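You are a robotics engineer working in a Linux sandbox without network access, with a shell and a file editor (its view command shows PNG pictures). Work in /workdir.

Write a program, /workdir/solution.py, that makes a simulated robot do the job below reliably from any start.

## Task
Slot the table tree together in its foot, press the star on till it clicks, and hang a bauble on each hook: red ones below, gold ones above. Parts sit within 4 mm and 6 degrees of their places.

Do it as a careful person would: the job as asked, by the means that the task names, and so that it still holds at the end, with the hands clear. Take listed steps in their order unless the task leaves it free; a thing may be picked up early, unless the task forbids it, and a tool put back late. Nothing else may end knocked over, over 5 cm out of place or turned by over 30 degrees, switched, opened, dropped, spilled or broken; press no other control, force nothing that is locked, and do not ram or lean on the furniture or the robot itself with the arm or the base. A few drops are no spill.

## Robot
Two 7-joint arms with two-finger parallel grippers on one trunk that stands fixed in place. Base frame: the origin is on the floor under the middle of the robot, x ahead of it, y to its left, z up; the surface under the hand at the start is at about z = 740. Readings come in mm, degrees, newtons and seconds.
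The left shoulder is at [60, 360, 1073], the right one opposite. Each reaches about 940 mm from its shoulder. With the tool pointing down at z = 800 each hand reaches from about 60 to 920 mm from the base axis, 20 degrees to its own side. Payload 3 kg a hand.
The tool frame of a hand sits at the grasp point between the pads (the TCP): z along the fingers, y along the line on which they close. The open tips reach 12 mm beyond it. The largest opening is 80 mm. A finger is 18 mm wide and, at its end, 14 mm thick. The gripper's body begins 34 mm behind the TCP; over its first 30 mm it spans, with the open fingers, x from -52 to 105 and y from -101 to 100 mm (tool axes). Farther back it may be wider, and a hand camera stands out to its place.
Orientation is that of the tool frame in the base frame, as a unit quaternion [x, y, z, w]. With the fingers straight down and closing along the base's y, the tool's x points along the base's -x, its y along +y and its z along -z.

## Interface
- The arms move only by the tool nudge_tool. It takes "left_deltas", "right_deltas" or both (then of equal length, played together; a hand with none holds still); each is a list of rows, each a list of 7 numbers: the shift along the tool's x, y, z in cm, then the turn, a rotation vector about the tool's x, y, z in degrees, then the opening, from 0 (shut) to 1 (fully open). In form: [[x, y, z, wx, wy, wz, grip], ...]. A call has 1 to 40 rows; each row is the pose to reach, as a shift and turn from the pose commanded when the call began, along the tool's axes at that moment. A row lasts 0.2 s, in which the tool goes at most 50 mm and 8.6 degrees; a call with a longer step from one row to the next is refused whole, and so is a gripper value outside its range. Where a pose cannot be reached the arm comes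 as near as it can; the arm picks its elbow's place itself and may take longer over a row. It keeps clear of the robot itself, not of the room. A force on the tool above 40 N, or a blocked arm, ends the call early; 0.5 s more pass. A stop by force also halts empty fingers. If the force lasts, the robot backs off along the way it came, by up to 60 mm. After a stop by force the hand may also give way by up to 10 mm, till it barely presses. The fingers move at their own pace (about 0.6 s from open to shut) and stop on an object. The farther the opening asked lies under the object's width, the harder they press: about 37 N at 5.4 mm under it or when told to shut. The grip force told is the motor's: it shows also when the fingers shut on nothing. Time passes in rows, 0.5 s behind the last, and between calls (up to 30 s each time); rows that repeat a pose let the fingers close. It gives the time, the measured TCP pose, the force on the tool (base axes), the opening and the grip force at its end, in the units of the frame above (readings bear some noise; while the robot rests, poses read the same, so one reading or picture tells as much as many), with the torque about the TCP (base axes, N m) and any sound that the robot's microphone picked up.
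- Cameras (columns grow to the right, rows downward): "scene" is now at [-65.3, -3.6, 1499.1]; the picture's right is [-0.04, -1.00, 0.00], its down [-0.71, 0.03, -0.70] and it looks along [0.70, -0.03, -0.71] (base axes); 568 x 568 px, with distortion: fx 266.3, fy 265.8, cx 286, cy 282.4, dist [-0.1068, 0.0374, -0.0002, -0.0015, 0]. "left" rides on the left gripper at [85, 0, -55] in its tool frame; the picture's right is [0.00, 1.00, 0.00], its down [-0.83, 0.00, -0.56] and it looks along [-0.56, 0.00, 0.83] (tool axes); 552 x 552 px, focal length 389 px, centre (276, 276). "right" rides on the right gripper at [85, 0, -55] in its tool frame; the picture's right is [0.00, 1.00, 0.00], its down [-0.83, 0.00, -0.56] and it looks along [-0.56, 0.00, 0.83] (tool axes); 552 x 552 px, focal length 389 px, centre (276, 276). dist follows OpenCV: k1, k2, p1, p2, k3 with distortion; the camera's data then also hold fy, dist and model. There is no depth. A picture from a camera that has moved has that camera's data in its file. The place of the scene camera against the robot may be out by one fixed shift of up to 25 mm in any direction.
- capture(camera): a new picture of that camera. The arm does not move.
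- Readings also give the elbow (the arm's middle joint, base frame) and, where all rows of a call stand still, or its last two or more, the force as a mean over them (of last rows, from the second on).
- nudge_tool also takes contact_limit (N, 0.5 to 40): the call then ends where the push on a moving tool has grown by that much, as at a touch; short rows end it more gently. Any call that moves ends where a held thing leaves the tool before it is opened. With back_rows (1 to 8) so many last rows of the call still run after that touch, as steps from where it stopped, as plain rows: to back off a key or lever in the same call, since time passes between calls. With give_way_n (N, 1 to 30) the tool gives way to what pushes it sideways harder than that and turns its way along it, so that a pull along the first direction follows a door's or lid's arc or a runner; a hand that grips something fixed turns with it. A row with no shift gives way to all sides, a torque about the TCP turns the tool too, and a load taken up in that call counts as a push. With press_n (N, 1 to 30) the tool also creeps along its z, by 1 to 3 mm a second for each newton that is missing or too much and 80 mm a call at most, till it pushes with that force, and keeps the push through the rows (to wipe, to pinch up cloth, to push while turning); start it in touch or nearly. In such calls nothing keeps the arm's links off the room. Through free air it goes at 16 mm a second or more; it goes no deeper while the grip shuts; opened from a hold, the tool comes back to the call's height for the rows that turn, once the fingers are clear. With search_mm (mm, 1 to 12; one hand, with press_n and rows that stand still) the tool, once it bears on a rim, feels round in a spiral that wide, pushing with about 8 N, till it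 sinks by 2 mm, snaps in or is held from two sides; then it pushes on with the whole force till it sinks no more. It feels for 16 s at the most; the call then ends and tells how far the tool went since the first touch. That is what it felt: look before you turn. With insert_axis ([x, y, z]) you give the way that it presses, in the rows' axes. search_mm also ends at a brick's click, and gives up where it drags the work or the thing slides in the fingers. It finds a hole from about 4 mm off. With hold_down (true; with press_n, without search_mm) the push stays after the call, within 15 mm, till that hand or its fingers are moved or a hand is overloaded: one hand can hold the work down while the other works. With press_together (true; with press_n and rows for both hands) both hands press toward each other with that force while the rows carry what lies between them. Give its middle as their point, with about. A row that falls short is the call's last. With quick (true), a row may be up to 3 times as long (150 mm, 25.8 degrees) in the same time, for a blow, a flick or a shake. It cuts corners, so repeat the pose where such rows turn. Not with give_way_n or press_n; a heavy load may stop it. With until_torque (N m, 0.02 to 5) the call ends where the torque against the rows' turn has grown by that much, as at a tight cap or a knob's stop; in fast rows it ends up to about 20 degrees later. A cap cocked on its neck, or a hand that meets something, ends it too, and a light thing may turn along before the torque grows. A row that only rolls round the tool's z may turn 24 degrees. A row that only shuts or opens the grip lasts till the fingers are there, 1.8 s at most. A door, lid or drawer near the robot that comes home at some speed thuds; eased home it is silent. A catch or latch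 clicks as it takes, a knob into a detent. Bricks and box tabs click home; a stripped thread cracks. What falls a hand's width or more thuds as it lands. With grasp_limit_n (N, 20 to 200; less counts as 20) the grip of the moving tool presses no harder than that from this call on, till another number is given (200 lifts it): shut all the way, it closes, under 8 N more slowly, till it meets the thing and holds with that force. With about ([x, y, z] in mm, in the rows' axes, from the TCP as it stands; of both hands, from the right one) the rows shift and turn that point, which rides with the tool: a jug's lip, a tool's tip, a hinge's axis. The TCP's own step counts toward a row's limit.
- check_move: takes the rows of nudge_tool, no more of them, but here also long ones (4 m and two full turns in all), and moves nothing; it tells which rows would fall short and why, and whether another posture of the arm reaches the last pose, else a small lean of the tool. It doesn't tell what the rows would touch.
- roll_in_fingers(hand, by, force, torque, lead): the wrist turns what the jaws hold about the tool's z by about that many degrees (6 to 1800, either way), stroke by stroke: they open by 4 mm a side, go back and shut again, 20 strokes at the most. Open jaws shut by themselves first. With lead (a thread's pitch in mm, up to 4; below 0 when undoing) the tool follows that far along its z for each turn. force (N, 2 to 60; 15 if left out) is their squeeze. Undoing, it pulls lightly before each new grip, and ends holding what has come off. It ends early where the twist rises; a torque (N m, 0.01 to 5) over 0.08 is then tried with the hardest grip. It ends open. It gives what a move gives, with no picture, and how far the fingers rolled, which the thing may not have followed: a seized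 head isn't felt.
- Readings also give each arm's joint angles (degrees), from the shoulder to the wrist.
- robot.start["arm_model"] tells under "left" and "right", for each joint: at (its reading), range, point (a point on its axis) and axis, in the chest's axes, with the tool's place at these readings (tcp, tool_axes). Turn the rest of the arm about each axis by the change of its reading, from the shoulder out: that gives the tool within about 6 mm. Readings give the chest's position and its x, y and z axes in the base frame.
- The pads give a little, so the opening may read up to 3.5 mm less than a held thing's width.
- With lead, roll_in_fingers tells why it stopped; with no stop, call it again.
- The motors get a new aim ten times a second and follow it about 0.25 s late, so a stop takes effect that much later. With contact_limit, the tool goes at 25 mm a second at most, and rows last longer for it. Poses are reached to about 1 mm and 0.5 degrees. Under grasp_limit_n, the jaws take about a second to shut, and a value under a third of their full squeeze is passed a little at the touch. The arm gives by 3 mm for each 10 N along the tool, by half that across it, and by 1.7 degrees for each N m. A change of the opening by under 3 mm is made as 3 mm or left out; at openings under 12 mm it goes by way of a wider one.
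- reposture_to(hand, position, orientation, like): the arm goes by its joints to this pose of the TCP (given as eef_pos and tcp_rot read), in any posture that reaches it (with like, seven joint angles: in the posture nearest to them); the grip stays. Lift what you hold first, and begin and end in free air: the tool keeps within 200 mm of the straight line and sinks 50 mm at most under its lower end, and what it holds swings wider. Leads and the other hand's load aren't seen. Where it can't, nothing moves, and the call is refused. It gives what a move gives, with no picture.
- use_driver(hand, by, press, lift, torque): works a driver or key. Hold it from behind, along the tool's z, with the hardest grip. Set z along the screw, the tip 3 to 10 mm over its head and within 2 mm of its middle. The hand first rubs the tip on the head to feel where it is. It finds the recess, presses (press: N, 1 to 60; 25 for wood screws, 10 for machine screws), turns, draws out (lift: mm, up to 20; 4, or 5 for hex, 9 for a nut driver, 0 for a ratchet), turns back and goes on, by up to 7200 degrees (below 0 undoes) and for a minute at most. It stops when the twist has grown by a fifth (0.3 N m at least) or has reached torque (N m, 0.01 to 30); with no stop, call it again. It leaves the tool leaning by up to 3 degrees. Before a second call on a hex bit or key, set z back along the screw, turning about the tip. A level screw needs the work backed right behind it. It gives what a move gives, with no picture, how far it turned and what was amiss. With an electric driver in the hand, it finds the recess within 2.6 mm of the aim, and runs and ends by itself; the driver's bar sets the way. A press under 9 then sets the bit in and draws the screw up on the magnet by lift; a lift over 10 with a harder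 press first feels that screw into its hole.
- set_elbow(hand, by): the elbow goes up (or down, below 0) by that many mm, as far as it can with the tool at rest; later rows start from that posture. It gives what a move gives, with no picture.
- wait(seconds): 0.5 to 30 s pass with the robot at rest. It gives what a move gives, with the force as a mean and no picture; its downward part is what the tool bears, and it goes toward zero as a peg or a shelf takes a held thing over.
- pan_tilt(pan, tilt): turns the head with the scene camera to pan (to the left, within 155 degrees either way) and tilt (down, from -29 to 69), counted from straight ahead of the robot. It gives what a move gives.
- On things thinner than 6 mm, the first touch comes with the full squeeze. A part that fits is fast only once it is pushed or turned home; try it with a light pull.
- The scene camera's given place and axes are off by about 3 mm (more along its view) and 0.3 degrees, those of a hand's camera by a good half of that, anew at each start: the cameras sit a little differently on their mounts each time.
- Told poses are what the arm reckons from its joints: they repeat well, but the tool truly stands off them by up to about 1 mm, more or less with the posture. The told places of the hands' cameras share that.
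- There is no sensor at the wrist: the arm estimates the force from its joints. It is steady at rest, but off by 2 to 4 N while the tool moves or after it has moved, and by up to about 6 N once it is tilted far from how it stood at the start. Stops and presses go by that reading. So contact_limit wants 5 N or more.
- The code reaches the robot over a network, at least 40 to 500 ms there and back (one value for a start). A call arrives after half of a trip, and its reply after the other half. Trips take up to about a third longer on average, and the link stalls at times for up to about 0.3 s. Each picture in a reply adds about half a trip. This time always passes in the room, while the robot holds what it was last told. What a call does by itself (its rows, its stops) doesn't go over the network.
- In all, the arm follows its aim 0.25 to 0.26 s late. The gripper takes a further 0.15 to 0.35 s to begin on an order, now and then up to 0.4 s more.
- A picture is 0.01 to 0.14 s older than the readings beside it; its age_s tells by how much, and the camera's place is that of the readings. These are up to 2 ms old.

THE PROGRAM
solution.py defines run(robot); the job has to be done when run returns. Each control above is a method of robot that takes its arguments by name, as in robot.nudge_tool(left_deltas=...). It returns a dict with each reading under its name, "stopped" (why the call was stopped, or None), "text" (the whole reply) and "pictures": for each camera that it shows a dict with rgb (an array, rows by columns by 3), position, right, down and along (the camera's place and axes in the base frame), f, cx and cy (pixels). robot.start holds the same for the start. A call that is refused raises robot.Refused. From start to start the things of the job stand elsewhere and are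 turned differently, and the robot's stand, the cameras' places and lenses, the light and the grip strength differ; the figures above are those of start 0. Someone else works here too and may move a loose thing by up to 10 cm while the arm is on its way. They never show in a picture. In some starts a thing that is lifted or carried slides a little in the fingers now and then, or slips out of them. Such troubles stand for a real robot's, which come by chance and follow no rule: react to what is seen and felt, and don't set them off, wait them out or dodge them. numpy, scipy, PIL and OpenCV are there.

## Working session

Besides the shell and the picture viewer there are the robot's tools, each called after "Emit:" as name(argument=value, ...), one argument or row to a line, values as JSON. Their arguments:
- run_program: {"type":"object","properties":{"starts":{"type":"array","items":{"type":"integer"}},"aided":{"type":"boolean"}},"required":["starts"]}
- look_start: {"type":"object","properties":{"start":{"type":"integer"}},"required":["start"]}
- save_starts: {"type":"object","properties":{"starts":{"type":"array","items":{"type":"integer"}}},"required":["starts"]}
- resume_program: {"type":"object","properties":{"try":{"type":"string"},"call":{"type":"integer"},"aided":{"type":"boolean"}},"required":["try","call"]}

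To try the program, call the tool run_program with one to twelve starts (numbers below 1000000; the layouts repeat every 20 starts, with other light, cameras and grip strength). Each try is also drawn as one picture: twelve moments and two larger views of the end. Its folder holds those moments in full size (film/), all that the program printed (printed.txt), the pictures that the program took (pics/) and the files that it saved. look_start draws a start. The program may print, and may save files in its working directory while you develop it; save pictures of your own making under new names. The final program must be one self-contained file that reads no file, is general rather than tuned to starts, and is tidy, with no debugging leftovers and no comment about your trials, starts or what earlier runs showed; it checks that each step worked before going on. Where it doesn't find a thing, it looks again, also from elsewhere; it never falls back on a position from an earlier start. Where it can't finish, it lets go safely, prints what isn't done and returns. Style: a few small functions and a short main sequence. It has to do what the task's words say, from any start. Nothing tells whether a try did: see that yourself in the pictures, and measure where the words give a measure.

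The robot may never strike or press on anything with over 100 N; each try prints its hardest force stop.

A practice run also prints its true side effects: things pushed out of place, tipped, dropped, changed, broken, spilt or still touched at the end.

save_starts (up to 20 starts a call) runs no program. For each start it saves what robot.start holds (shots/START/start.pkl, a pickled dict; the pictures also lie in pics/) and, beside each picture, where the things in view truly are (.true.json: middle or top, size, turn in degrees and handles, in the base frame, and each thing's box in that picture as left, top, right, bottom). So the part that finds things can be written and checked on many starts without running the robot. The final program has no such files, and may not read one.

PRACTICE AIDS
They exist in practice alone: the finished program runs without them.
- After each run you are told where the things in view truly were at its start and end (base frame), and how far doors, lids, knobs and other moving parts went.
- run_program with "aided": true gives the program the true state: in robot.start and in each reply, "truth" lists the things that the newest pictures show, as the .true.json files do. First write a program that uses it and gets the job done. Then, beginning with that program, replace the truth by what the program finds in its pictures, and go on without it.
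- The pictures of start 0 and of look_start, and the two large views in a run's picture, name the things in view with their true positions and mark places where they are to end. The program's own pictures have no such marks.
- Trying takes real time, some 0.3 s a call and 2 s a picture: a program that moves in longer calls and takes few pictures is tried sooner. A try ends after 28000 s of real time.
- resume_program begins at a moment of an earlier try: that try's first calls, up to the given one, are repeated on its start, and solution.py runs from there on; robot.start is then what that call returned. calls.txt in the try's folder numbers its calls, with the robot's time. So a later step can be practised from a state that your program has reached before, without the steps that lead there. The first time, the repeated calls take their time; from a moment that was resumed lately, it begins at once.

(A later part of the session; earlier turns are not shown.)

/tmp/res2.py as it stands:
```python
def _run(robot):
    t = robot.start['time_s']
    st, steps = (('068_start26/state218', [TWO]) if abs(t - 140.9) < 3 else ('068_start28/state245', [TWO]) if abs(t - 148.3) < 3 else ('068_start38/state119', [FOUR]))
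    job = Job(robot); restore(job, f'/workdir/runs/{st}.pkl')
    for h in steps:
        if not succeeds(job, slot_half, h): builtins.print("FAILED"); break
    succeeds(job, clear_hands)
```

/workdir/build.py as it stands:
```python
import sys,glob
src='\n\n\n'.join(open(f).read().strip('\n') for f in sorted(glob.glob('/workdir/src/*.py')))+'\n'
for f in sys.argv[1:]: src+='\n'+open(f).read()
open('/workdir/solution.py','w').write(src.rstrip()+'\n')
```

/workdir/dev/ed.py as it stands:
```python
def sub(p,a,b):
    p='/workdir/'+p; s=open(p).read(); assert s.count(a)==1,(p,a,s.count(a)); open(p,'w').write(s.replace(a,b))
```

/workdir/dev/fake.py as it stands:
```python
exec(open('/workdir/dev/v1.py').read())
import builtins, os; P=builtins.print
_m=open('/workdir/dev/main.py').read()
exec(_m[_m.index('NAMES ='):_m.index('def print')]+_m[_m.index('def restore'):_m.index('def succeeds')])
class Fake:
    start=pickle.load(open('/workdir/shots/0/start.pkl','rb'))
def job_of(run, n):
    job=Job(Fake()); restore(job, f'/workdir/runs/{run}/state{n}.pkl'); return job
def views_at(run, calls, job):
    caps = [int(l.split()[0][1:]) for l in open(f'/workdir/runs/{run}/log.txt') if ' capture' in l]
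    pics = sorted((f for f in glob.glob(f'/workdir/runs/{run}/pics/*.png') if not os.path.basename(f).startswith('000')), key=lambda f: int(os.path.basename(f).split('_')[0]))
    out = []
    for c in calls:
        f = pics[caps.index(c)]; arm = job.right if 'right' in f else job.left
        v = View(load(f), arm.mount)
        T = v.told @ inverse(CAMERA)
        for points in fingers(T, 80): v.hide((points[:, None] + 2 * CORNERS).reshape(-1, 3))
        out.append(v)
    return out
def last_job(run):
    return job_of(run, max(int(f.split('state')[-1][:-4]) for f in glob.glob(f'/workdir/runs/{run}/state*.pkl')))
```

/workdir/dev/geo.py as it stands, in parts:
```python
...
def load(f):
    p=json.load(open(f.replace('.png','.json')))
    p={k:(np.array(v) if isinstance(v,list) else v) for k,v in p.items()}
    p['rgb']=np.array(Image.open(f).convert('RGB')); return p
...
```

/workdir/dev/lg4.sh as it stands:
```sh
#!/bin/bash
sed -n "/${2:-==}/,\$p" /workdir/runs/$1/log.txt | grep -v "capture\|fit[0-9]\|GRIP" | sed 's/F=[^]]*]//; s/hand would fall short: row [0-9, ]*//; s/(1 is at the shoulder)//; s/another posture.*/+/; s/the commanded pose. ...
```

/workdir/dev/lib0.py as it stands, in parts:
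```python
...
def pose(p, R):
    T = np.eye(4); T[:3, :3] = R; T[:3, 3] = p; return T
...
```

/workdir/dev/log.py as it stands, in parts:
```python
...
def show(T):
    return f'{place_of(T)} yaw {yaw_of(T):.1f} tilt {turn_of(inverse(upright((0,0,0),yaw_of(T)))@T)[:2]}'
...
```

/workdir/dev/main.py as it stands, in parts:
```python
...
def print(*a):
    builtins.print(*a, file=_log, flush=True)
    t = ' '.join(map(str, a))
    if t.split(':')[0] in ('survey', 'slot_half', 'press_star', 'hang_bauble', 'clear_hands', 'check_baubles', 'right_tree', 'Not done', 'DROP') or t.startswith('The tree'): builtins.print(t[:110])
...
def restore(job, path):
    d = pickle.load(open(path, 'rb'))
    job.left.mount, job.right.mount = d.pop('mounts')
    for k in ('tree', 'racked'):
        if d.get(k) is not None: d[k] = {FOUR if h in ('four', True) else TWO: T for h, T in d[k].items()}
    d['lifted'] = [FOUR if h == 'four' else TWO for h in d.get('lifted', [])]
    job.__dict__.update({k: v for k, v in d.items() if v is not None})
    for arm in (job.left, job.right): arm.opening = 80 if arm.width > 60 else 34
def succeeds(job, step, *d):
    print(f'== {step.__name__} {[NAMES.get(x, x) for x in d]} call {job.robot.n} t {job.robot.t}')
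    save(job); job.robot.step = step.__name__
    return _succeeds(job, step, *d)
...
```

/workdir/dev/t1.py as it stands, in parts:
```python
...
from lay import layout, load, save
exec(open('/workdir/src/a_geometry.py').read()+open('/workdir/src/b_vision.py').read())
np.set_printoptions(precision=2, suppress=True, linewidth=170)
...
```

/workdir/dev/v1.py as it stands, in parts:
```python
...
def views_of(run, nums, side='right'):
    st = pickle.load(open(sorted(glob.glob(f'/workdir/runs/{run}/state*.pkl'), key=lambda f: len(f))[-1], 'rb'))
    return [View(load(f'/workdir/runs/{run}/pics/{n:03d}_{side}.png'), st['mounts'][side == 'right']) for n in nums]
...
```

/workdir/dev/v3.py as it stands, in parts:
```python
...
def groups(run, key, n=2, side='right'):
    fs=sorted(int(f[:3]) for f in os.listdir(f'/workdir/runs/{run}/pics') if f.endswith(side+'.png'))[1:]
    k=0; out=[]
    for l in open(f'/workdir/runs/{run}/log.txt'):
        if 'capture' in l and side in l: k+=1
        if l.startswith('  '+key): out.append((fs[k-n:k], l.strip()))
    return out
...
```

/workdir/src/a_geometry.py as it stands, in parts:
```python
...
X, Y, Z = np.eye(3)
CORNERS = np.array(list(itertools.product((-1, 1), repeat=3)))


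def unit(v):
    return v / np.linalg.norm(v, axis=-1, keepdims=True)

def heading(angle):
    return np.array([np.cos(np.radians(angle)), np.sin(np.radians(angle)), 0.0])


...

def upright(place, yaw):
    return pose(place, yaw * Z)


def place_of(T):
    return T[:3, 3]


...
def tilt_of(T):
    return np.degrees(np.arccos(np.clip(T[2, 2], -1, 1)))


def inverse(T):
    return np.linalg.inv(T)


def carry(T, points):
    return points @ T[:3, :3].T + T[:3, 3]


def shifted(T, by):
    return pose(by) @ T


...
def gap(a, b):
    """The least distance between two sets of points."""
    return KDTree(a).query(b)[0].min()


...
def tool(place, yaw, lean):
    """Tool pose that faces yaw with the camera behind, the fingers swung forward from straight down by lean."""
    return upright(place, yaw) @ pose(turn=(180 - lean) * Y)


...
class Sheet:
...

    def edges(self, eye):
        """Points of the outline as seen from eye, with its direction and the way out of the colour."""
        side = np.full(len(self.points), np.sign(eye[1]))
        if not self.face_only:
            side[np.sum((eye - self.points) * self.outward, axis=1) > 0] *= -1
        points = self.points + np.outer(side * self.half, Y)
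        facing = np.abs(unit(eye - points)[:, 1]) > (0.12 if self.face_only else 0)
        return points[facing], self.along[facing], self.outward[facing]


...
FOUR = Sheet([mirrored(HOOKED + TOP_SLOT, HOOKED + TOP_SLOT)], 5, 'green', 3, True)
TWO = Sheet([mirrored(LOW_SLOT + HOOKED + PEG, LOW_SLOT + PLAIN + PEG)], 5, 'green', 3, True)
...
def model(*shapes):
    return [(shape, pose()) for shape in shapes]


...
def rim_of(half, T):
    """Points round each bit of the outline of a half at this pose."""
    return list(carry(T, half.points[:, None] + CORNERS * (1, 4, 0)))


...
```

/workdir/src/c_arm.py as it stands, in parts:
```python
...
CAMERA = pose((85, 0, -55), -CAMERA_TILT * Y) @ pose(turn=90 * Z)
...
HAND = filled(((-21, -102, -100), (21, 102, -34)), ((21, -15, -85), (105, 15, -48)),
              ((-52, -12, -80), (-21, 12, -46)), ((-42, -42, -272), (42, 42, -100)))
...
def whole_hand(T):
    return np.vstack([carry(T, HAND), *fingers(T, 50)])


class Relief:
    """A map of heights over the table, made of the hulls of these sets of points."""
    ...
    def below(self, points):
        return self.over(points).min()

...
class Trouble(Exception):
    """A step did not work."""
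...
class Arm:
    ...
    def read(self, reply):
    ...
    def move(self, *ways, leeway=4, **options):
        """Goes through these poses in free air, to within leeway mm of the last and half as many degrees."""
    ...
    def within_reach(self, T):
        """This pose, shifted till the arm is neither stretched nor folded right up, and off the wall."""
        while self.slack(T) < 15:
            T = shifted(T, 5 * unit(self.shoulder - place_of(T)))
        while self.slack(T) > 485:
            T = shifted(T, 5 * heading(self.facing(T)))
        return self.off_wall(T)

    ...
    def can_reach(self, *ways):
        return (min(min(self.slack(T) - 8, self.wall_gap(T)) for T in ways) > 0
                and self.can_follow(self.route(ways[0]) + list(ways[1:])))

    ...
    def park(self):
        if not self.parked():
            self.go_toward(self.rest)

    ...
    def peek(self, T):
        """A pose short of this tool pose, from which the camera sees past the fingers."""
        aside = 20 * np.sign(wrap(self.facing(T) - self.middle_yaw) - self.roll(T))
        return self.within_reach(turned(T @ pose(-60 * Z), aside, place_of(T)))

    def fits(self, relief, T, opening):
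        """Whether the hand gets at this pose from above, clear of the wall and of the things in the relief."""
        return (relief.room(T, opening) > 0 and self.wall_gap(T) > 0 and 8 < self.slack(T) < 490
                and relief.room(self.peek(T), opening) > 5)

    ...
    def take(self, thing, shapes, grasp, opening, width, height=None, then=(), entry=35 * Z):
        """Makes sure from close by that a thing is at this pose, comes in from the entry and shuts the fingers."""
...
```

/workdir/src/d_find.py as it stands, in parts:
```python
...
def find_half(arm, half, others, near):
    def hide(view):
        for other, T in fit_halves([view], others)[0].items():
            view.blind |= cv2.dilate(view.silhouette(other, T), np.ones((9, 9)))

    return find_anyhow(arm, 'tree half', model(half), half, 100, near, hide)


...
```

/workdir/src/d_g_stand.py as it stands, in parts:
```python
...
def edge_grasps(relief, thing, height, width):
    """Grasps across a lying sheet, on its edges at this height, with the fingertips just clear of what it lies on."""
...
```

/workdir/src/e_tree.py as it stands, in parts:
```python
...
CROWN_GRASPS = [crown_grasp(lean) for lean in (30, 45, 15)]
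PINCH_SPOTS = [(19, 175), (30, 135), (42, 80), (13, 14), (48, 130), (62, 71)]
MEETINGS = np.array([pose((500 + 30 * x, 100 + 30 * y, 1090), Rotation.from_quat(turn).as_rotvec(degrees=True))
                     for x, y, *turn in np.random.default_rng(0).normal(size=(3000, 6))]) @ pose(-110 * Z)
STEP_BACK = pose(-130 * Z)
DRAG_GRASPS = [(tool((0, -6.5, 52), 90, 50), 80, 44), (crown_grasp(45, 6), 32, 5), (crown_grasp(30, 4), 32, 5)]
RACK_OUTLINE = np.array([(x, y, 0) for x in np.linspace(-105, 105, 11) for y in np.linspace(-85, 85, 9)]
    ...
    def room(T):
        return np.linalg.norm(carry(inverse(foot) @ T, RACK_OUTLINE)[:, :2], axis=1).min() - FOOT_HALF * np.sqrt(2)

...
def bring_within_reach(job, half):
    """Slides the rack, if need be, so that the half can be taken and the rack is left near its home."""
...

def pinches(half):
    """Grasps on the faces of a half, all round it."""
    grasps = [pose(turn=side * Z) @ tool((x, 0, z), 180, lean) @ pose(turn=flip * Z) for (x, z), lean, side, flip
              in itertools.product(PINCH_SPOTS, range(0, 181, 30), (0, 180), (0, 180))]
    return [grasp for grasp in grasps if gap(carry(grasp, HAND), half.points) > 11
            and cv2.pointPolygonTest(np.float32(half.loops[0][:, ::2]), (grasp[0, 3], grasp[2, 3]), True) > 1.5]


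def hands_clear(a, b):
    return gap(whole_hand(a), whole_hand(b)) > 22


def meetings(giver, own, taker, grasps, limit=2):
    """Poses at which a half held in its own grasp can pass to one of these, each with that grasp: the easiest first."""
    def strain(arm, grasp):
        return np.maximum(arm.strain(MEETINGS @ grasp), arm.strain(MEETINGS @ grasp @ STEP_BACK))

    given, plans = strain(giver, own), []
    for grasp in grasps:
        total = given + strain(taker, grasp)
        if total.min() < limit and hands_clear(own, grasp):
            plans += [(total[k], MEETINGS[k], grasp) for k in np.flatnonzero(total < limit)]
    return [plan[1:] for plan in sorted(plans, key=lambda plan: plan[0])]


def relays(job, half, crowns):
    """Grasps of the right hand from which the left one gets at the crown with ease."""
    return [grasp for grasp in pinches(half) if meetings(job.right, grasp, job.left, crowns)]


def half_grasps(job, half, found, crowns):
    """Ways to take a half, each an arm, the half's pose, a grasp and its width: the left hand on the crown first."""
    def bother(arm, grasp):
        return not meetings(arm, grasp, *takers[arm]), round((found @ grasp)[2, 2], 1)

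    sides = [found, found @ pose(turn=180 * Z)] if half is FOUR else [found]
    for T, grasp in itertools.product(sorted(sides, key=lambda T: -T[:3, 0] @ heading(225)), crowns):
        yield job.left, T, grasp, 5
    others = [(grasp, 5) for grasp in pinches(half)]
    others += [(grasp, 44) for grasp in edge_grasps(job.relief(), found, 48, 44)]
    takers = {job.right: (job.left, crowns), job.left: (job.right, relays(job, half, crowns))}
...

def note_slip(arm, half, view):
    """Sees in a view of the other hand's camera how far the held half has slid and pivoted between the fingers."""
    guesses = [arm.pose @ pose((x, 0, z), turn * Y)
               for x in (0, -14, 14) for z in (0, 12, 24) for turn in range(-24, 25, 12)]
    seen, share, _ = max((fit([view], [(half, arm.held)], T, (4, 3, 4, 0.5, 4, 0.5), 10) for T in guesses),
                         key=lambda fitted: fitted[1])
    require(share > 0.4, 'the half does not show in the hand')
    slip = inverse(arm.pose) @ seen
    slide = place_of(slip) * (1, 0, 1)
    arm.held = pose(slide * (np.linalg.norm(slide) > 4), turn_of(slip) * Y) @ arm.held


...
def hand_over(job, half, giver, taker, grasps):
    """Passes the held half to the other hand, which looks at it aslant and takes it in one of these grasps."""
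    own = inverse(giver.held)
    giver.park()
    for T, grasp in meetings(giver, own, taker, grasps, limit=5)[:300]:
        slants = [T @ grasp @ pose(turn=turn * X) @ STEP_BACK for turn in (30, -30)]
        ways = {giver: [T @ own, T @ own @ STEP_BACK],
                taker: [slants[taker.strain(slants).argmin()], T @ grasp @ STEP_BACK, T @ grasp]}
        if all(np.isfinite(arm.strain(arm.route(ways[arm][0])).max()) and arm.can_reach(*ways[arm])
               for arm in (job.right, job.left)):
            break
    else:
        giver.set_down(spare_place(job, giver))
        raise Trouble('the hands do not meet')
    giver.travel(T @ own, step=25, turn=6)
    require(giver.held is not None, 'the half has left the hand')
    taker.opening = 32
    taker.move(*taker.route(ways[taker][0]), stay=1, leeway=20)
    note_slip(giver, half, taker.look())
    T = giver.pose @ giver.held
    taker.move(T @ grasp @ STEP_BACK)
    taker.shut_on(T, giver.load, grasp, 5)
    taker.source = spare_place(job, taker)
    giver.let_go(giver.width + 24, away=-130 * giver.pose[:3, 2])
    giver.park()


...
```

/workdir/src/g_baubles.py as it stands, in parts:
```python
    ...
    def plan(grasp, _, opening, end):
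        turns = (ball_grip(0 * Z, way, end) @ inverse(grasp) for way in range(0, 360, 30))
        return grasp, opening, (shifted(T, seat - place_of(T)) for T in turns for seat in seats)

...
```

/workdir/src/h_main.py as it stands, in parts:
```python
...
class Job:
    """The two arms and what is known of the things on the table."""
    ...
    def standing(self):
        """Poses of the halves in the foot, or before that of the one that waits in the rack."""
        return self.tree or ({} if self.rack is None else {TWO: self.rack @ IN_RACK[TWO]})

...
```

View /workdir/runs/074_start29/film.png

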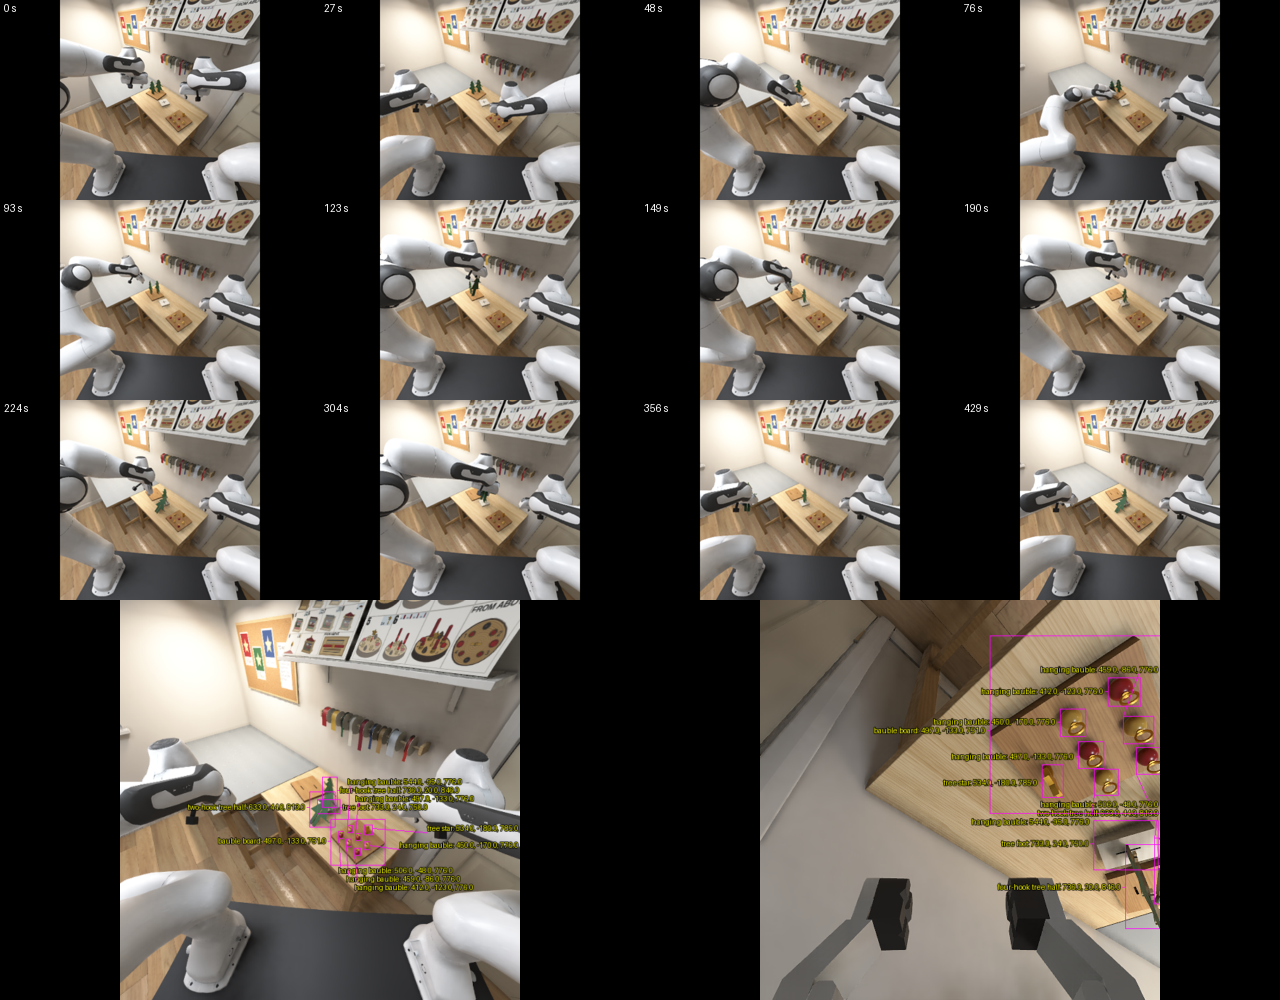

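```bash
cd /workdir; sed -n '/^DROP/,$p' runs/074_start29/log.txt | grep -v "elbow\|reposture\|fit_halves\|GRIP" | sed 's/F=[^]]*]//; s/\.[0-9]\([] ,]\)/\1/g' | cut -c1-140 | sed -n '10,42p'; echo; dev/lg4.sh 074_start25 "DROP" 60 | grep -v "elbow\|reposture\|fit_halves" | cut -c1-150 | sed -n '10,24p'; ls runs/074_start29/pics | tail -8; ls runs/074_start25/pics | tail -6
```

```text
  #140 t=216 l 16  p=[702, 128, 977]  w=79 q=[14, 28, 7, 93, -4, 58, 2] 
  #141 capture {'camera': 'left'}
  spot_anyhow 0.97 [582 104 742] yaw -132 tilt [-47  -0. ]
  spot_anyhow 0.73 [575 117 761] yaw -155 tilt [-50 -25]
  #143 t=224 l 9  p=[553, 168, 1044]  w=79 q=[9, -3, 11, 127, 3, 53, -38] 
  #144 capture {'camera': 'left'}
  #146 t=227 l 11  p=[483, 43, 1045]  w=79 q=[15, -3, 22, 127, -2, 53, 37] 
  #147 capture {'camera': 'left'}
  spot_anyhow 0.88 [582 104 743] yaw -132 tilt [-47  -0. ]
  #150 t=261 l 11  p=[610, 78, 840]  w=59 q=[13, 32, 15, 110, -11, 41, 11] 
  #151 capture {'camera': 'left'}
  fit10 take green n=1 share=0.76 [582 104 742] yaw -132 tilt [-47  -0. ]
  #152 t=263 l 3  p=[610, 79, 815]  w=59 q=[11, 36, 17, 110, -16, 39, -5] 
  #153 t=265 l 8 {'contact_limit': 10} p=[609, 80, 782]  w=59 q=[12, 39, 15, 109, -18, 36, -4] 
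  #154 t=267 l 4  p=[608, 79, 781]  w=43 q=[12, 39, 15, 109, -18, 36, -4] 
  #155 t=268 l 4  p=[608, 80, 805]  w=43 q=[11, 37, 16, 110, -17, 38, -5] 
  #156 t=270 l 6  p=[577, 47, 940]  w=43 q=[11, 21, 21, 112, -10, 52, -4] 
  #158 t=276 l 19  p=[369, 430, 1049]  w=43 q=[-11, -49, -2, 166, 0, 53, -13] 
  #162 t=283 l 27  p=[430, 77, 1092]  w=43 q=[8, -14, 12, 137, 55, 72, 24] 
  #163 t=287 r 12  p=[403, -39, 1192]  w=31 q=[36, -30, -1, 140, 39, 49, -5] 
  #164 capture {'camera': 'right'}
slot_half: the half does not show in the hand
  #166 t=292 r 4  p=[403, -40, 1192]  w=34 q=[36, -30, -1, 140, 39, 49, -5] 
  #167 t=293 r 2  p=[401, -58, 1215]  w=34 q=[35, -33, -2, 139, 37, 53, -4] 
  #169 t=296 r 10  p=[370, -310, 1049]  w=34 q=[6, -50, 4, 167, 2, 53, 7] 
  #171 t=299 l 13  p=[370, 430, 1049]  w=43 q=[-11, -48, -3, 166, 0, 53, -13] 
  #173 t=304 l 16  p=[487, 18, 1080]  w=43 q=[6, -1, 33, 118, 0, 63, 18] 
  #178 t=311 l 16  p=[369, 429, 1050]  w=43 q=[-11, -49, -3, 166, 0, 53, -13] 
  #180 t=314 r 11  p=[491, -19, 1080]  w=34 q=[16, 0, 22, 117, 0, 63, 19] 
  #185 t=320 r 11  p=[369, -309, 1049]  w=34 q=[6, -50, 4, 167, 2, 53, 8] 
  #189 t=328 l 27  p=[431, 77, 1090]  w=43 q=[9, -14, 12, 136, 55, 72, 23] 
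  #190 t=331 r 12  p=[405, -40, 1192]  w=31 q=[37, -30, -2, 140, 38, 49, -5] 
  #191 capture {'camera': 'right'}

 #121 t=170 l 16 p=[679, 138, 978] w=79 q=[41, 26, -24, 100, 12, 56, -7] 
 spot_anyhow 0.28 [617 -30 795] yaw -162 tilt [47 -9]
 spot_anyhow 0.55 [580. 114. 940] yaw 33 tilt [149 5]
 #124 t=176 l 10 p=[535, 142, 1045] w=79 q=[43, -4, -19, 128, 1, 53, -37] 
 #127 t=179 l 11 p=[458, 22, 1045] w=79 q=[47, -4, -6, 128, -3, 53, 38] 
 spot_anyhow 0.61 [575 34. 749] yaw -165 tilt [-79. -13]
slot_half: the hands do not get at the half
 #130 t=198 l 4 p=[458, 22, 1045] w=79 q=[47, -4, -6, 128, -3, 53, 38] 
 #131 t=199 l 2 p=[456, 22, 1075] w=79 q=[47, -6, -6, 126, -3, 57, 38] 
 #133 t=202 l 13 p=[369, 430, 1052] w=79 q=[18, -56, -32, 165, -30, 60, 11] 
 #135 t=206 l 14 p=[490, 20, 1081] w=79 q=[52, 0, -14, 117, 0, 63, 18] 
 #140 t=213 l 14 p=[369, 430, 1050] w=79 q=[17, -55, -31, 165, -29, 59, 10] 
 #142 t=217 l 16 p=[678, 137, 977] w=79 q=[44, 26, -28, 100, 14, 56, -9] 
 spot_anyhow 0.29 [558 17 761] yaw -131 tilt [ 5. -22]
 spot_anyhow 0.48 [575 32 746] yaw -163 tilt [-85 -5]
179_left.json
179_left.png
194_right.json
194_right.png
223_right.json
223_right.png
253_right.json
253_right.png
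194_left.json
194_left.png
198_left.json
198_left.png
201_left.json
201_left.png
```

```bash
cd /workdir; python - <<'EOT'
import cv2, numpy as np
a=[cv2.imread(f) for f in ('runs/074_start29/pics/194_right.png','runs/074_start25/pics/198_left.png','runs/074_start25/pics/201_left.png')]
cv2.imwrite('pics/tmp.png', np.hstack(a))
EOT
```

```text
(no output)
```

View /workdir/pics/tmp.png

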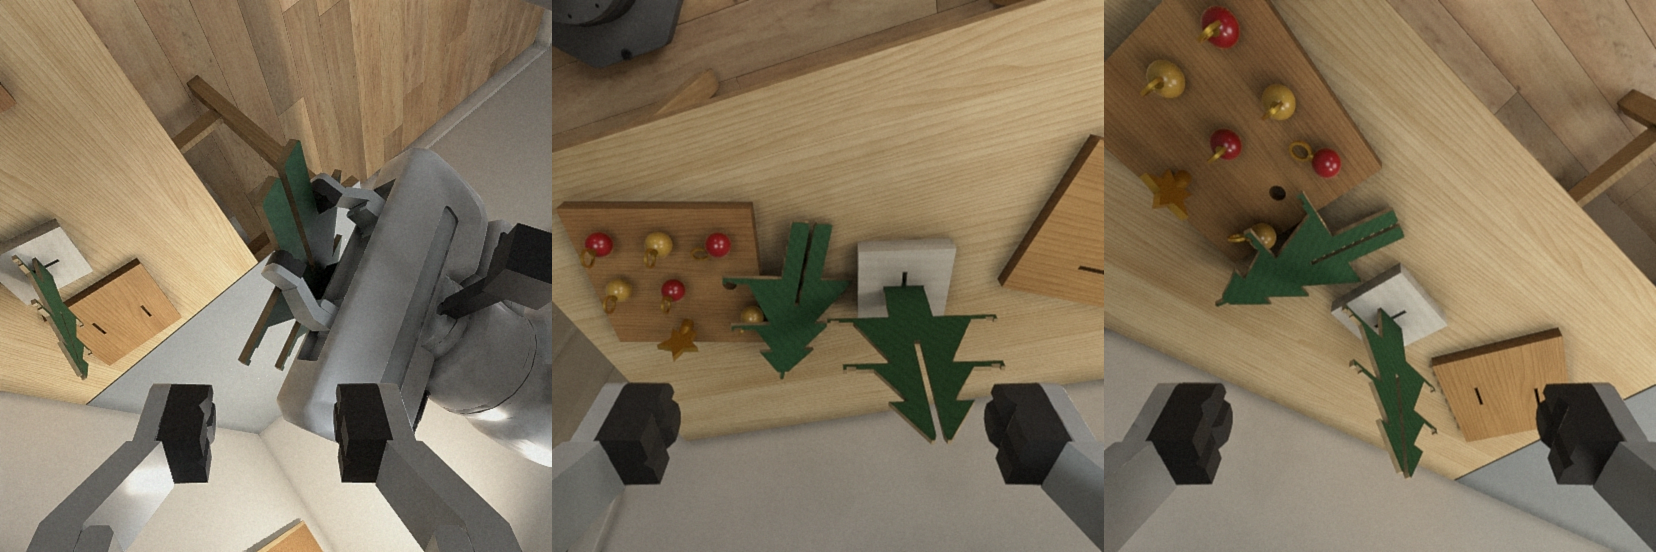

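```bash
cd /workdir; cat > dev/v17.py <<'EOT'
exec(open('/workdir/dev/fake.py').read())
import re
cases = []
for f in sorted(glob.glob('/workdir/runs/*/log.txt')):
    run = f.split('/')[-2]; L = open(f).read().split('\n'); half = None; drop = False; last = None
    for k, l in enumerate(L):
        if l.startswith('== '):
            if drop: break
            half = l.split("'")[1] if 'slot_half' in l else None
        if half and l.startswith('DROP'): drop = True
        if drop and 'spot_anyhow' in l and any('capture' in x for x in L[k-4:k]) and sum('capture' in x for x in L[k-7:k]) > 1:
            v = [float(x) for x in re.findall(r'-?\d+\.?\d*', l)]
            if v[0] > 0.42:
                cases.append((run, half, upright(v[1:4], v[4]) @ pose(turn=(v[5], v[6], 0)))); break
pickle.dump(cases, open('/workdir/dev/fallen.pkl', 'wb'))
for run, half, T in cases: P(run, half, show(T))
EOT
python dev/v17.py
```

```text
040_start20 two [781.4 259.5 756.9] yaw 50.8 tilt [9.9 8.8]
040_start22 four [782.9 150.9 762.3] yaw 31.8 tilt [95.3  0. ]
040_start23 two [756.7 246.6 756.1] yaw -117.0 tilt [ 0.  -0.1]
040_start26 two [759.4 224.1 793.9] yaw -48.8 tilt [-25.9  47.4]
040_start27 two [900.4 149.  746.1] yaw 22.7 tilt [1.6 1.9]
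041_start20 two [774.2 255.1 755.7] yaw -131.6 tilt [-0.1 -0. ]
041_start21 two [922.1 189.9 743.1] yaw -161.3 tilt [0.1 0. ]
041_start22 four [756.4 141.5 756.8] yaw 31.5 tilt [0. 0.]
041_start24 four [863.4 119.1 748.3] yaw -167.0 tilt [26.9 -0.6]
041_start25 four [858.9 125.7 756.6] yaw 16.5 tilt [0. 0.]
041_start26 two [740.9 176.4 910.2] yaw -30.1 tilt [-129.4   -3.9]
041_start28 four [ 845.4 -119.7  745.8] yaw 90.1 tilt [-82.6  -3.6]
041_start29 four [870.4 117.8 766. ] yaw -134.5 tilt [-96.8   0.5]
068_start20 two [798.3 277.3 744.3] yaw -131.6 tilt [0.1 0. ]
068_start22 two [754.  239.8 756.8] yaw -148.0 tilt [0.2 0.1]
068_start26 two [663.9  22.6 762.4] yaw 70.9 tilt [-96.    2.1]
068_start28 two [845.4 140.8 758.6] yaw -143.0 tilt [-90.   0.]
068_start37 four [817.9  97.  757.1] yaw 45.1 tilt [-0.2 -0.1]
068_start38 four [ 661.5 -117.9  745.8] yaw 77.0 tilt [-76.3   4.5]
074_start21 four [714.1 117.8 763.9] yaw 177.6 tilt [-89.9  -0. ]
074_start23 two [540.1 268.8 950. ] yaw 176.7 tilt [-167.4    0. ]
074_start24 four [612.6  58.  745.3] yaw -41.2 tilt [84.  0.]
074_start25 two [575.8  34.  749.1] yaw -157.2 tilt [-79.8  -7.9]
074_start26 four [652.3 230.8 740.9] yaw -31.4 tilt [90.4 -0. ]
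074_start28 four [836.9  72.2 756.6] yaw 34.0 tilt [0. 0.]
074_start29 two [582.9 104.2 743.1] yaw -132.7 tilt [-47.2  -0. ]
074_start38 four [584.8  58.7 762.5] yaw -162.6 tilt [-92.2   4.2]
```

```bash
cd /workdir; cat > dev/v18.py <<'EOT'
exec(open('/workdir/dev/fake.py').read())
import re
from scipy.optimize import brentq
for run, name, T0 in pickle.load(open('/workdir/dev/fallen.pkl', 'rb')):
    if tilt_of(T0) < 20 or run == '074_start23': continue
    half = FOUR if name == 'four' else TWO
    job = last_job(run)
    if half is FOUR: job.tree = {}
    elif job.tree: job.tree = {FOUR: job.tree[FOUR]}
    job.star = None; job.hung = []
    if half is FOUR and job.rack is None: continue
    found = T0; L, R = job.left, job.right; crowns = CROWN_GRASPS
    relief = job.relief(); outline = Relief(rim_of(half, found))
    sides = [found, found @ pose(turn=180 * Z)] if half is FOUR else [found]
    rel = relays(job, half, crowns)
    out = {}
    for T in sides:
        kinds = {'pinch': [(g, 5) for g in pinches(half)], 'trunk': [(g, 44) for g in edge_grasps(relief, T, 48, 44)]}
        for nm, x, z in (('low', 69, 69.5), ('up', 54, 129.5)) + ((('low', -69, 69.5), ('up', -54, 129.5)) if half is FOUR else ()):
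            B = pose((x, 0, z), 90 * Y)
            kinds.setdefault(nm, []).extend((B @ g, 7) for g in edge_grasps(relief, T @ B, 0, 7))
        for kind, gs in kinds.items():
            for g, w in gs:
                for arm in (R, L):
                    start, opening = T @ g, min(w + 27, 60); peek = arm.peek(start)
                    if abs((inverse(T) @ peek @ CAMERA)[1, 3]) > 25 and arm.fits(relief, start, opening) and outline.room(peek, opening) > 0:
                        n = len(meetings(arm, g, *((L, crowns) if arm is R else (R, rel))))
                        o = out.setdefault(kind + arm.side[0].upper(), [0, 0]); o[0] += 1; o[1] = max(o[1], n)
    P(run, name, out)
EOT
time python dev/v18.py
```

```text
040_start22 four {'trunkL': [22, 259], 'lowL': [33, 584], 'lowR': [18, 124]}
040_start26 two {'pinchL': [6, 420], 'upL': [10, 78]}
041_start24 four {'upR': [26, 71], 'upL': [26, 660]}
041_start26 two {'pinchL': [4, 260], 'pinchR': [2, 2], 'trunkL': [28, 207], 'lowL': [13, 553], 'upL': [11, 250]}
041_start28 four {'trunkR': [34, 211], 'lowR': [12, 118], 'upR': [34, 129]}
041_start29 four {}
068_start26 two {'trunkR': [16, 212], 'trunkL': [21, 334], 'lowR': [8, 63], 'lowL': [8, 601]}
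068_start28 two {'trunkL': [3, 165]}
068_start38 four {'trunkR': [46, 212], 'trunkL': [34, 334], 'lowR': [20, 129], 'lowL': [20, 584], 'upR': [48, 107], 'upL': [48, 569]}
074_start21 four {'trunkR': [36, 212], 'trunkL': [62, 329], 'lowR': [80, 213], 'lowL': [98, 620], 'upR': [95, 168], 'upL': [91, 661]}
074_start24 four {'trunkR': [56, 212], 'trunkL': [58, 332], 'lowR': [32, 181], 'lowL': [32, 584], 'upR': [67, 107], 'upL': [67, 569]}
074_start25 two {'trunkR': [1, 112], 'trunkL': [1, 104], 'lowR': [2, 0], 'lowL': [1, 409], 'upR': [15, 0], 'upL': [11, 572]}
074_start26 four {'trunkR': [16, 191], 'trunkL': [28, 261], 'lowR': [44, 178], 'lowL': [56, 655], 'upR': [40, 168], 'upL': [40, 619]}
074_start29 two {'pinchL': [1, 231], 'trunkR': [26, 212], 'trunkL': [26, 334], 'lowR': [14, 124], 'lowL': [14, 601], 'upR': [37, 0], 'upL': [38, 572]}
074_start38 four {'trunkR': [56, 208], 'trunkL': [56, 263], 'lowR': [90, 244], 'lowL': [98, 634], 'upR': [60, 168], 'upL': [55, 731]}
real	3m42.353s
user	3m42.369s
sys	0m0.096s
```

```bash
cd /workdir; cat > /tmp/e.py <<'EOT'
exec(open('/workdir/dev/ed.py').read())
s = open('/workdir/src/e_tree.py').read()
a, b = s.index('MEETINGS = '), s.index('DRAG_GRASPS = ')
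s = s[:a] + '''BARS = [(pose(48 * Z), 44)] + [(pose((side * x, 0, z), 90 * Y), 7)
                               for x, z in ((69, 69.5), (54, 129.5)) for side in (1, -1)]
MEETING_PLACE, STEP_BACK = (500, 100, 1090), pose(-130 * Z)
''' + s[b:]
a, b = s.index('def pinches('), s.index('def note_slip(')
s = s[:a] + '''def pinches(half):
    """Grasps on the faces of a half, all round it."""
    grasps = [pose(turn=side * Z) @ tool((x, 0, z), 180, lean) @ pose(turn=flip * Z) for (x, z), lean, side, flip
              in itertools.product(PINCH_SPOTS, range(0, 181, 30), (0, 180), (0, 180))]
    return [grasp for grasp in grasps if half.covers(grasp) and gap(carry(grasp, HAND), half.points) > 11]


def meetings(giver, own, taker, grasps, limit=2):
    """Poses at which a half held in its own grasp can pass to one of these, each with that grasp: the easiest first."""
    def strain(arm, grasp):
        return np.maximum(arm.strain(poses @ grasp), arm.strain(poses @ grasp @ STEP_BACK))

    poses = random_poses(3000, MEETING_PLACE, (30, 30, 0)) @ pose(-110 * Z)
    given, plans = strain(giver, own), []
    for grasp in grasps:
        total = given + strain(taker, grasp)
        if total.min() < limit and gap(whole_hand(own), whole_hand(grasp)) > 22:
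            plans += [(total[k], poses[k], grasp) for k in np.flatnonzero(total < limit)]
    return [plan[1:] for plan in sorted(plans, key=lambda plan: plan[0])]


def relays(job, half, crowns):
    """Grasps of the right hand from which the left one gets at the crown with ease."""
    return [grasp for grasp in pinches(half) if len(meetings(job.right, grasp, job.left, crowns)) > 3 * len(crowns)]


def half_grasps(job, half, found, crowns):
    """Ways to take a half, each an arm, the half's pose, a grasp, its opening and its width: the easiest first."""
    def fits(arm, T, grasp, opening, _):
        peek = arm.peek(T @ grasp)
        face_shows = abs((inverse(T) @ peek @ CAMERA)[1, 3]) > 25
        return face_shows and arm.fits(relief, T @ grasp, opening) and outline.room(peek, opening) > 0

    def bother(arm, T, grasp, _, width):
        hand_overs, taker, after = (1, job.left, crowns) if arm is job.right else (2, job.right, seconds)
        return hand_overs + (width == 7) + 3 * (T @ grasp)[2, 2] + 60 / (1 + len(meetings(arm, grasp, taker, after)))

    relief, outline = job.relief(), Relief(rim_of(half, found))
    sides = [found, found @ pose(turn=180 * Z)] if half is FOUR else [found]
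    sides.sort(key=lambda T: -T[:3, 0] @ heading(225))
    yield from (way for way in itertools.product([job.left], sides, crowns, [32], [5]) if fits(*way))
    grasps = [(T, grasp, 32, 5) for T in sides for grasp in pinches(half)]
    grasps += [(T, bar @ grasp, width + 18, width) for T in sides for bar, width in BARS if half.covers(bar)
               for grasp in edge_grasps(relief, T @ bar, 0, width)[::3]]
    ways = [(arm, *grasp) for arm in (job.left, job.right) for grasp in grasps if fits(arm, *grasp)]
    seconds = relays(job, half, crowns)
    yield from sorted(ways, key=lambda way: bother(*way))


def take_half(job, half, crowns):
    """Lifts a half out of the rack, or from wherever it has fallen."""
    if half in job.lifted:
        found = find_half(job.left, half, job.standing(), [(place_of(job.rack) + place_of(job.foot)) / 2])
    else:
        found = bring_within_reach(job, half)
    rise = max(25, 10 - job.relief().below(carry(found, half.points)))
    for arm, T, grasp, opening, width in half_grasps(job, half, found, crowns):
        start = T @ grasp
        if arm is job.right:
            job.left.park()
        if arm.can_reach(start, shifted(start, rise * Z)):
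            arm.take(T, model(half), grasp, opening, width, entry=-35 * start[:3, 2])
            job.lifted.append(half)
            arm.move(shifted(start, rise * Z), step=6)
            return arm.move(arm.within_reach(shifted(start, max(rise, 160) * Z + 45 * heading(225))), step=25)
    raise Trouble('the hands do not get at the half')


''' + s[b:]
open('/workdir/src/e_tree.py', 'w').write(s)
sub('src/e_tree.py', '''        slants = [T @ grasp @ pose(turn=turn * X) @ STEP_BACK for turn in (30, -30)]
''', '''        slants = [grasp @ pose(turn=turn * X) @ STEP_BACK for turn in (30, -30)]
        slants = [T @ slant for slant in slants if slant[1, 2] * own[1, 2] < 0.1]
''')
sub('src/e_tree.py', 'which looks at it aslant and takes it in one of these grasps', 'which looks aslant at its free face and takes it in such a grasp')
sub('src/a_geometry.py', '''    def edges(self, eye):
        """Points of the outline as seen''', '''    def covers(self, T):
        """Whether this pose lies well inside the outline."""
        return cv2.pointPolygonTest(np.float32(self.loops[0][:, ::2]), (T[0, 3], T[2, 3]), True) > 1.5

    def edges(self, eye):
        """Points of the outline as seen''')
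sub('src/a_geometry.py', '''def upright(place, yaw):''', '''def random_poses(n, place, spread):
    """Poses that are turned anyhow and scattered about this place."""
    poses = np.tile(np.eye(4), (n, 1, 1))
    poses[:, :3, :3] = Rotation.from_quat(RANDOM.normal(size=(n, 4))).as_matrix()
    poses[:, :3, 3] = RANDOM.normal(place, spread, (n, 3))
    return poses


def upright(place, yaw):''')
sub('src/a_geometry.py', '''repeat=3)))


def unit''', '''repeat=3)))
RANDOM = np.random.default_rng(0)


def unit''')
EOT
python /tmp/e.py; grep -n "hands_clear\|MEETINGS" src/*.py; for s in 38 21 25 29; do ls runs/074_start$s/*.pkl | tr '\n' ' '; grep -A2 "^DROP" runs/074_start$s/log.txt | tail -1 | cut -c1-50; done
```

```text
runs/074_start38/state0.pkl runs/074_start38/state181.pkl runs/074_start38/state40.pkl   #82 GRIP left w=0.0 t=121.5 p=[565.0, 90.9, 1177
runs/074_start21/state0.pkl runs/074_start21/state181.pkl runs/074_start21/state40.pkl   #81 GRIP left w=0.0 t=108.3 p=[704.4, 81.3, 1175
runs/074_start25/state0.pkl runs/074_start25/state170.pkl runs/074_start25/state40.pkl runs/074_start25/state85.pkl   #107 GRIP left w=0.0 t=146.6 p=[586.6, 83.0, 117
runs/074_start29/state0.pkl runs/074_start29/state104.pkl runs/074_start29/state218.pkl runs/074_start29/state40.pkl   #126 GRIP left w=0.0 t=192.7 p=[619.5, 88.8, 117
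```

```bash
cd /workdir; cat > dev/mkres.py <<'EOT'
# mkres.py RUN... : builds a program that resumes after the DROP of any of these runs
import sys, re, glob, os
table = {}
for run in sys.argv[1:]:
    L = open(f'/workdir/runs/{run}/log.txt').read().split('\n')
    k = next(i for i, l in enumerate(L) if l.startswith('DROP'))
    g = next(l for l in L[k:] if 'GRIP' in l); call, t = int(g.split()[0][1:]), float(re.search(r't=([\d.]+)', g)[1])
    half = [l for l in L[:k] if l.startswith('== ')][-1].split("'")[1]
    st = min(n for n in (int(f.split('state')[-1][:-4]) for f in glob.glob(f'/workdir/runs/{run}/state*.pkl')) if n > call)
    table[tuple(eval(g.split('p=')[1]))] = (f'{run}/state{st}', half); print(run, call)
open('/tmp/res2.py', 'w').write(f'''
def _run(robot):
    table = {table!r}
    st, half = table[min(table, key=lambda p: np.linalg.norm(np.subtract(p, robot.start['left_eef_pos'])))]
    job = Job(robot); restore(job, f'/workdir/runs/{{st}}.pkl'); job.upset = True
    job.tree = {{}} if half == 'four' else {{FOUR: job.tree[FOUR]}}
    if not succeeds(job, slot_half, FOUR if half == 'four' else TWO): builtins.print("FAILED")
    succeeds(job, clear_hands)
''')
os.system('cd /workdir; python build.py dev/log.py dev/main.py /tmp/res2.py')
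EOT
python dev/mkres.py 074_start38 074_start21 074_start25 074_start29
```

```text
074_start38 82
074_start21 81
074_start25 107
074_start29 126
```

Emit:
resume_program(
  try="074_start38",
  call=82,
  aided=true,
)

```text
start 38: the program ran to its end; ended at 282 s after 79 calls; force stops 0; side effects: none; picture: runs/075_start38/film.png
truly, at the start (base frame, mm): tree foot middle [677.0, 27.0, 750.0], turned -146.0 degrees; four-hook tree half middle [910.0, 83.0, 844.0], turned -115.0 degrees; two-hook tree half middle [846.0, 136.0, 850.0], turned -115.0 degrees; hanging bauble middle [516.0, -99.0, 776.0], turned -145.0 degrees; hanging bauble middle [502.0, -182.0, 776.0], turned -145.0 degrees; hanging bauble middle [467.0, -133.0, 776.0], turned -145.0 degrees; hanging bauble middle [551.0, -147.0, 776.0], turned -145.0 degrees; hanging bauble middle [418.0, -168.0, 776.0], turned -145.0 degrees; hanging bauble middle [453.0, -217.0, 776.0], turned -145.0 degrees; tree star middle [537.0, -231.0, 785.0], turned 125.0 degrees; bauble board middle [502.0, -182.0, 751.0], turned -145.0 degrees; tree board middle [880.0, 115.0, 748.0], turned -115.0 degrees
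truly, at the end (base frame, mm): tree foot middle [677.0, 27.0, 750.0], turned -146.0 degrees; four-hook tree half middle [677.0, 27.0, 846.0], turned -145.0 degrees; two-hook tree half middle [823.0, 181.0, 850.0], turned -135.0 degrees; hanging bauble middle [516.0, -99.0, 776.0], turned -145.0 degrees; hanging bauble middle [502.0, -182.0, 776.0], turned -145.0 degrees; hanging bauble middle [467.0, -133.0, 776.0], turned -145.0 degrees; hanging bauble middle [551.0, -147.0, 776.0], turned -145.0 degrees; hanging bauble middle [418.0, -168.0, 776.0], turned -145.0 degrees; hanging bauble middle [453.0, -217.0, 776.0], turned -145.0 degrees; tree star middle [537.0, -231.0, 785.0], turned 125.0 degrees; bauble board middle [502.0, -182.0, 751.0], turned -145.0 degrees
```

Emit:
resume_program(
  try="074_start25",
  call=107,
  aided=true,
)

```text
start 25: the program ran to its end; ended at 340 s after 92 calls; force stops 0; side effects: none; picture: runs/076_start25/film.png
truly, at the start (base frame, mm): tree foot middle [700.0, 18.0, 750.0], turned -148.0 degrees; four-hook tree half middle [871.0, 138.0, 844.0], turned -164.0 degrees; two-hook tree half middle [869.0, 220.0, 850.0], turned -164.0 degrees; hanging bauble middle [501.0, -26.0, 776.0], turned -150.0 degrees; hanging bauble middle [479.0, -108.0, 776.0], turned -150.0 degrees; hanging bauble middle [449.0, -56.0, 776.0], turned -150.0 degrees; hanging bauble middle [531.0, -79.0, 776.0], turned -150.0 degrees; hanging bauble middle [397.0, -86.0, 776.0], turned -150.0 degrees; hanging bauble middle [426.0, -138.0, 776.0], turned -150.0 degrees; tree star middle [508.0, -160.0, 785.0], turned 120.0 degrees; bauble board middle [479.0, -108.0, 751.0], turned -150.0 degrees; tree board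 middle [875.0, 180.0, 748.0], turned -164.0 degrees
truly, at the end (base frame, mm): tree foot middle [699.0, 18.0, 750.0], turned -148.0 degrees; four-hook tree half middle [700.0, 18.0, 846.0], turned -148.0 degrees; two-hook tree half middle [694.0, 27.0, 852.0], turned 122.0 degrees; hanging bauble middle [496.0, -35.0, 766.0], turned 145.0 degrees; hanging bauble middle [479.0, -108.0, 776.0], turned -150.0 degrees; hanging bauble middle [449.0, -56.0, 776.0], turned -150.0 degrees; hanging bauble middle [571.0, -113.0, 768.0], turned -5.0 degrees; hanging bauble middle [397.0, -86.0, 776.0], turned -150.0 degrees; hanging bauble middle [426.0, -138.0, 776.0], turned -150.0 degrees; tree star middle [508.0, -160.0, 785.0], turned 114.0 degrees; bauble board middle [479.0, -108.0, 751.0], turned -150.0 degrees
```

Emit:
resume_program(
  try="074_start29",
  call=126,
  aided=true,
)

```text
start 29: the program ran to its end; ended at 370 s after 83 calls; force stops 0; side effects: none; picture: runs/077_start29/film.png
truly, at the start (base frame, mm): tree foot middle [733.0, 24.0, 750.0], turned -152.0 degrees; four-hook tree half middle [926.0, 101.0, 844.0], turned -127.0 degrees; two-hook tree half middle [875.0, 166.0, 850.0], turned -127.0 degrees; hanging bauble middle [506.0, -48.0, 776.0], turned -141.0 degrees; hanging bauble middle [497.0, -133.0, 776.0], turned -141.0 degrees; hanging bauble middle [459.0, -86.0, 776.0], turned -141.0 degrees; hanging bauble middle [544.0, -95.0, 776.0], turned -141.0 degrees; hanging bauble middle [412.0, -123.0, 776.0], turned -141.0 degrees; hanging bauble middle [450.0, -170.0, 776.0], turned -141.0 degrees; tree star middle [534.0, -180.0, 785.0], turned 129.0 degrees; bauble board middle [497.0,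 -133.0, 751.0], turned -141.0 degrees
truly, at the end (base frame, mm): tree foot middle [733.0, 24.0, 750.0], turned -151.0 degrees; four-hook tree half middle [734.0, 24.0, 846.0], turned -151.0 degrees; two-hook tree half middle [729.0, 33.0, 852.0], turned 118.0 degrees; hanging bauble middle [506.0, -48.0, 776.0], turned -141.0 degrees; hanging bauble middle [497.0, -133.0, 776.0], turned -141.0 degrees; hanging bauble middle [459.0, -86.0, 776.0], turned -141.0 degrees; hanging bauble middle [544.0, -95.0, 776.0], turned -141.0 degrees; hanging bauble middle [412.0, -123.0, 776.0], turned -141.0 degrees; hanging bauble middle [450.0, -170.0, 776.0], turned -141.0 degrees; tree star middle [534.0, -180.0, 785.0], turned 129.0 degrees; bauble board middle [497.0, -133.0, 751.0], turned -141.0 degrees
```

```bash
cd /workdir; cat > dev/plan5.py <<'EOT'
def SAB_PLAN(r):
    yield (r.choice(['four', 'two']), 1), (r.choice([2, 3, 3, 4]), r.uniform(0.2, 1))
def decorate(job): pass
def press_star(job): pass
EOT
python build.py dev/log.py dev/main.py dev/plan5.py dev/sab.py
```

```text
(no output)
```

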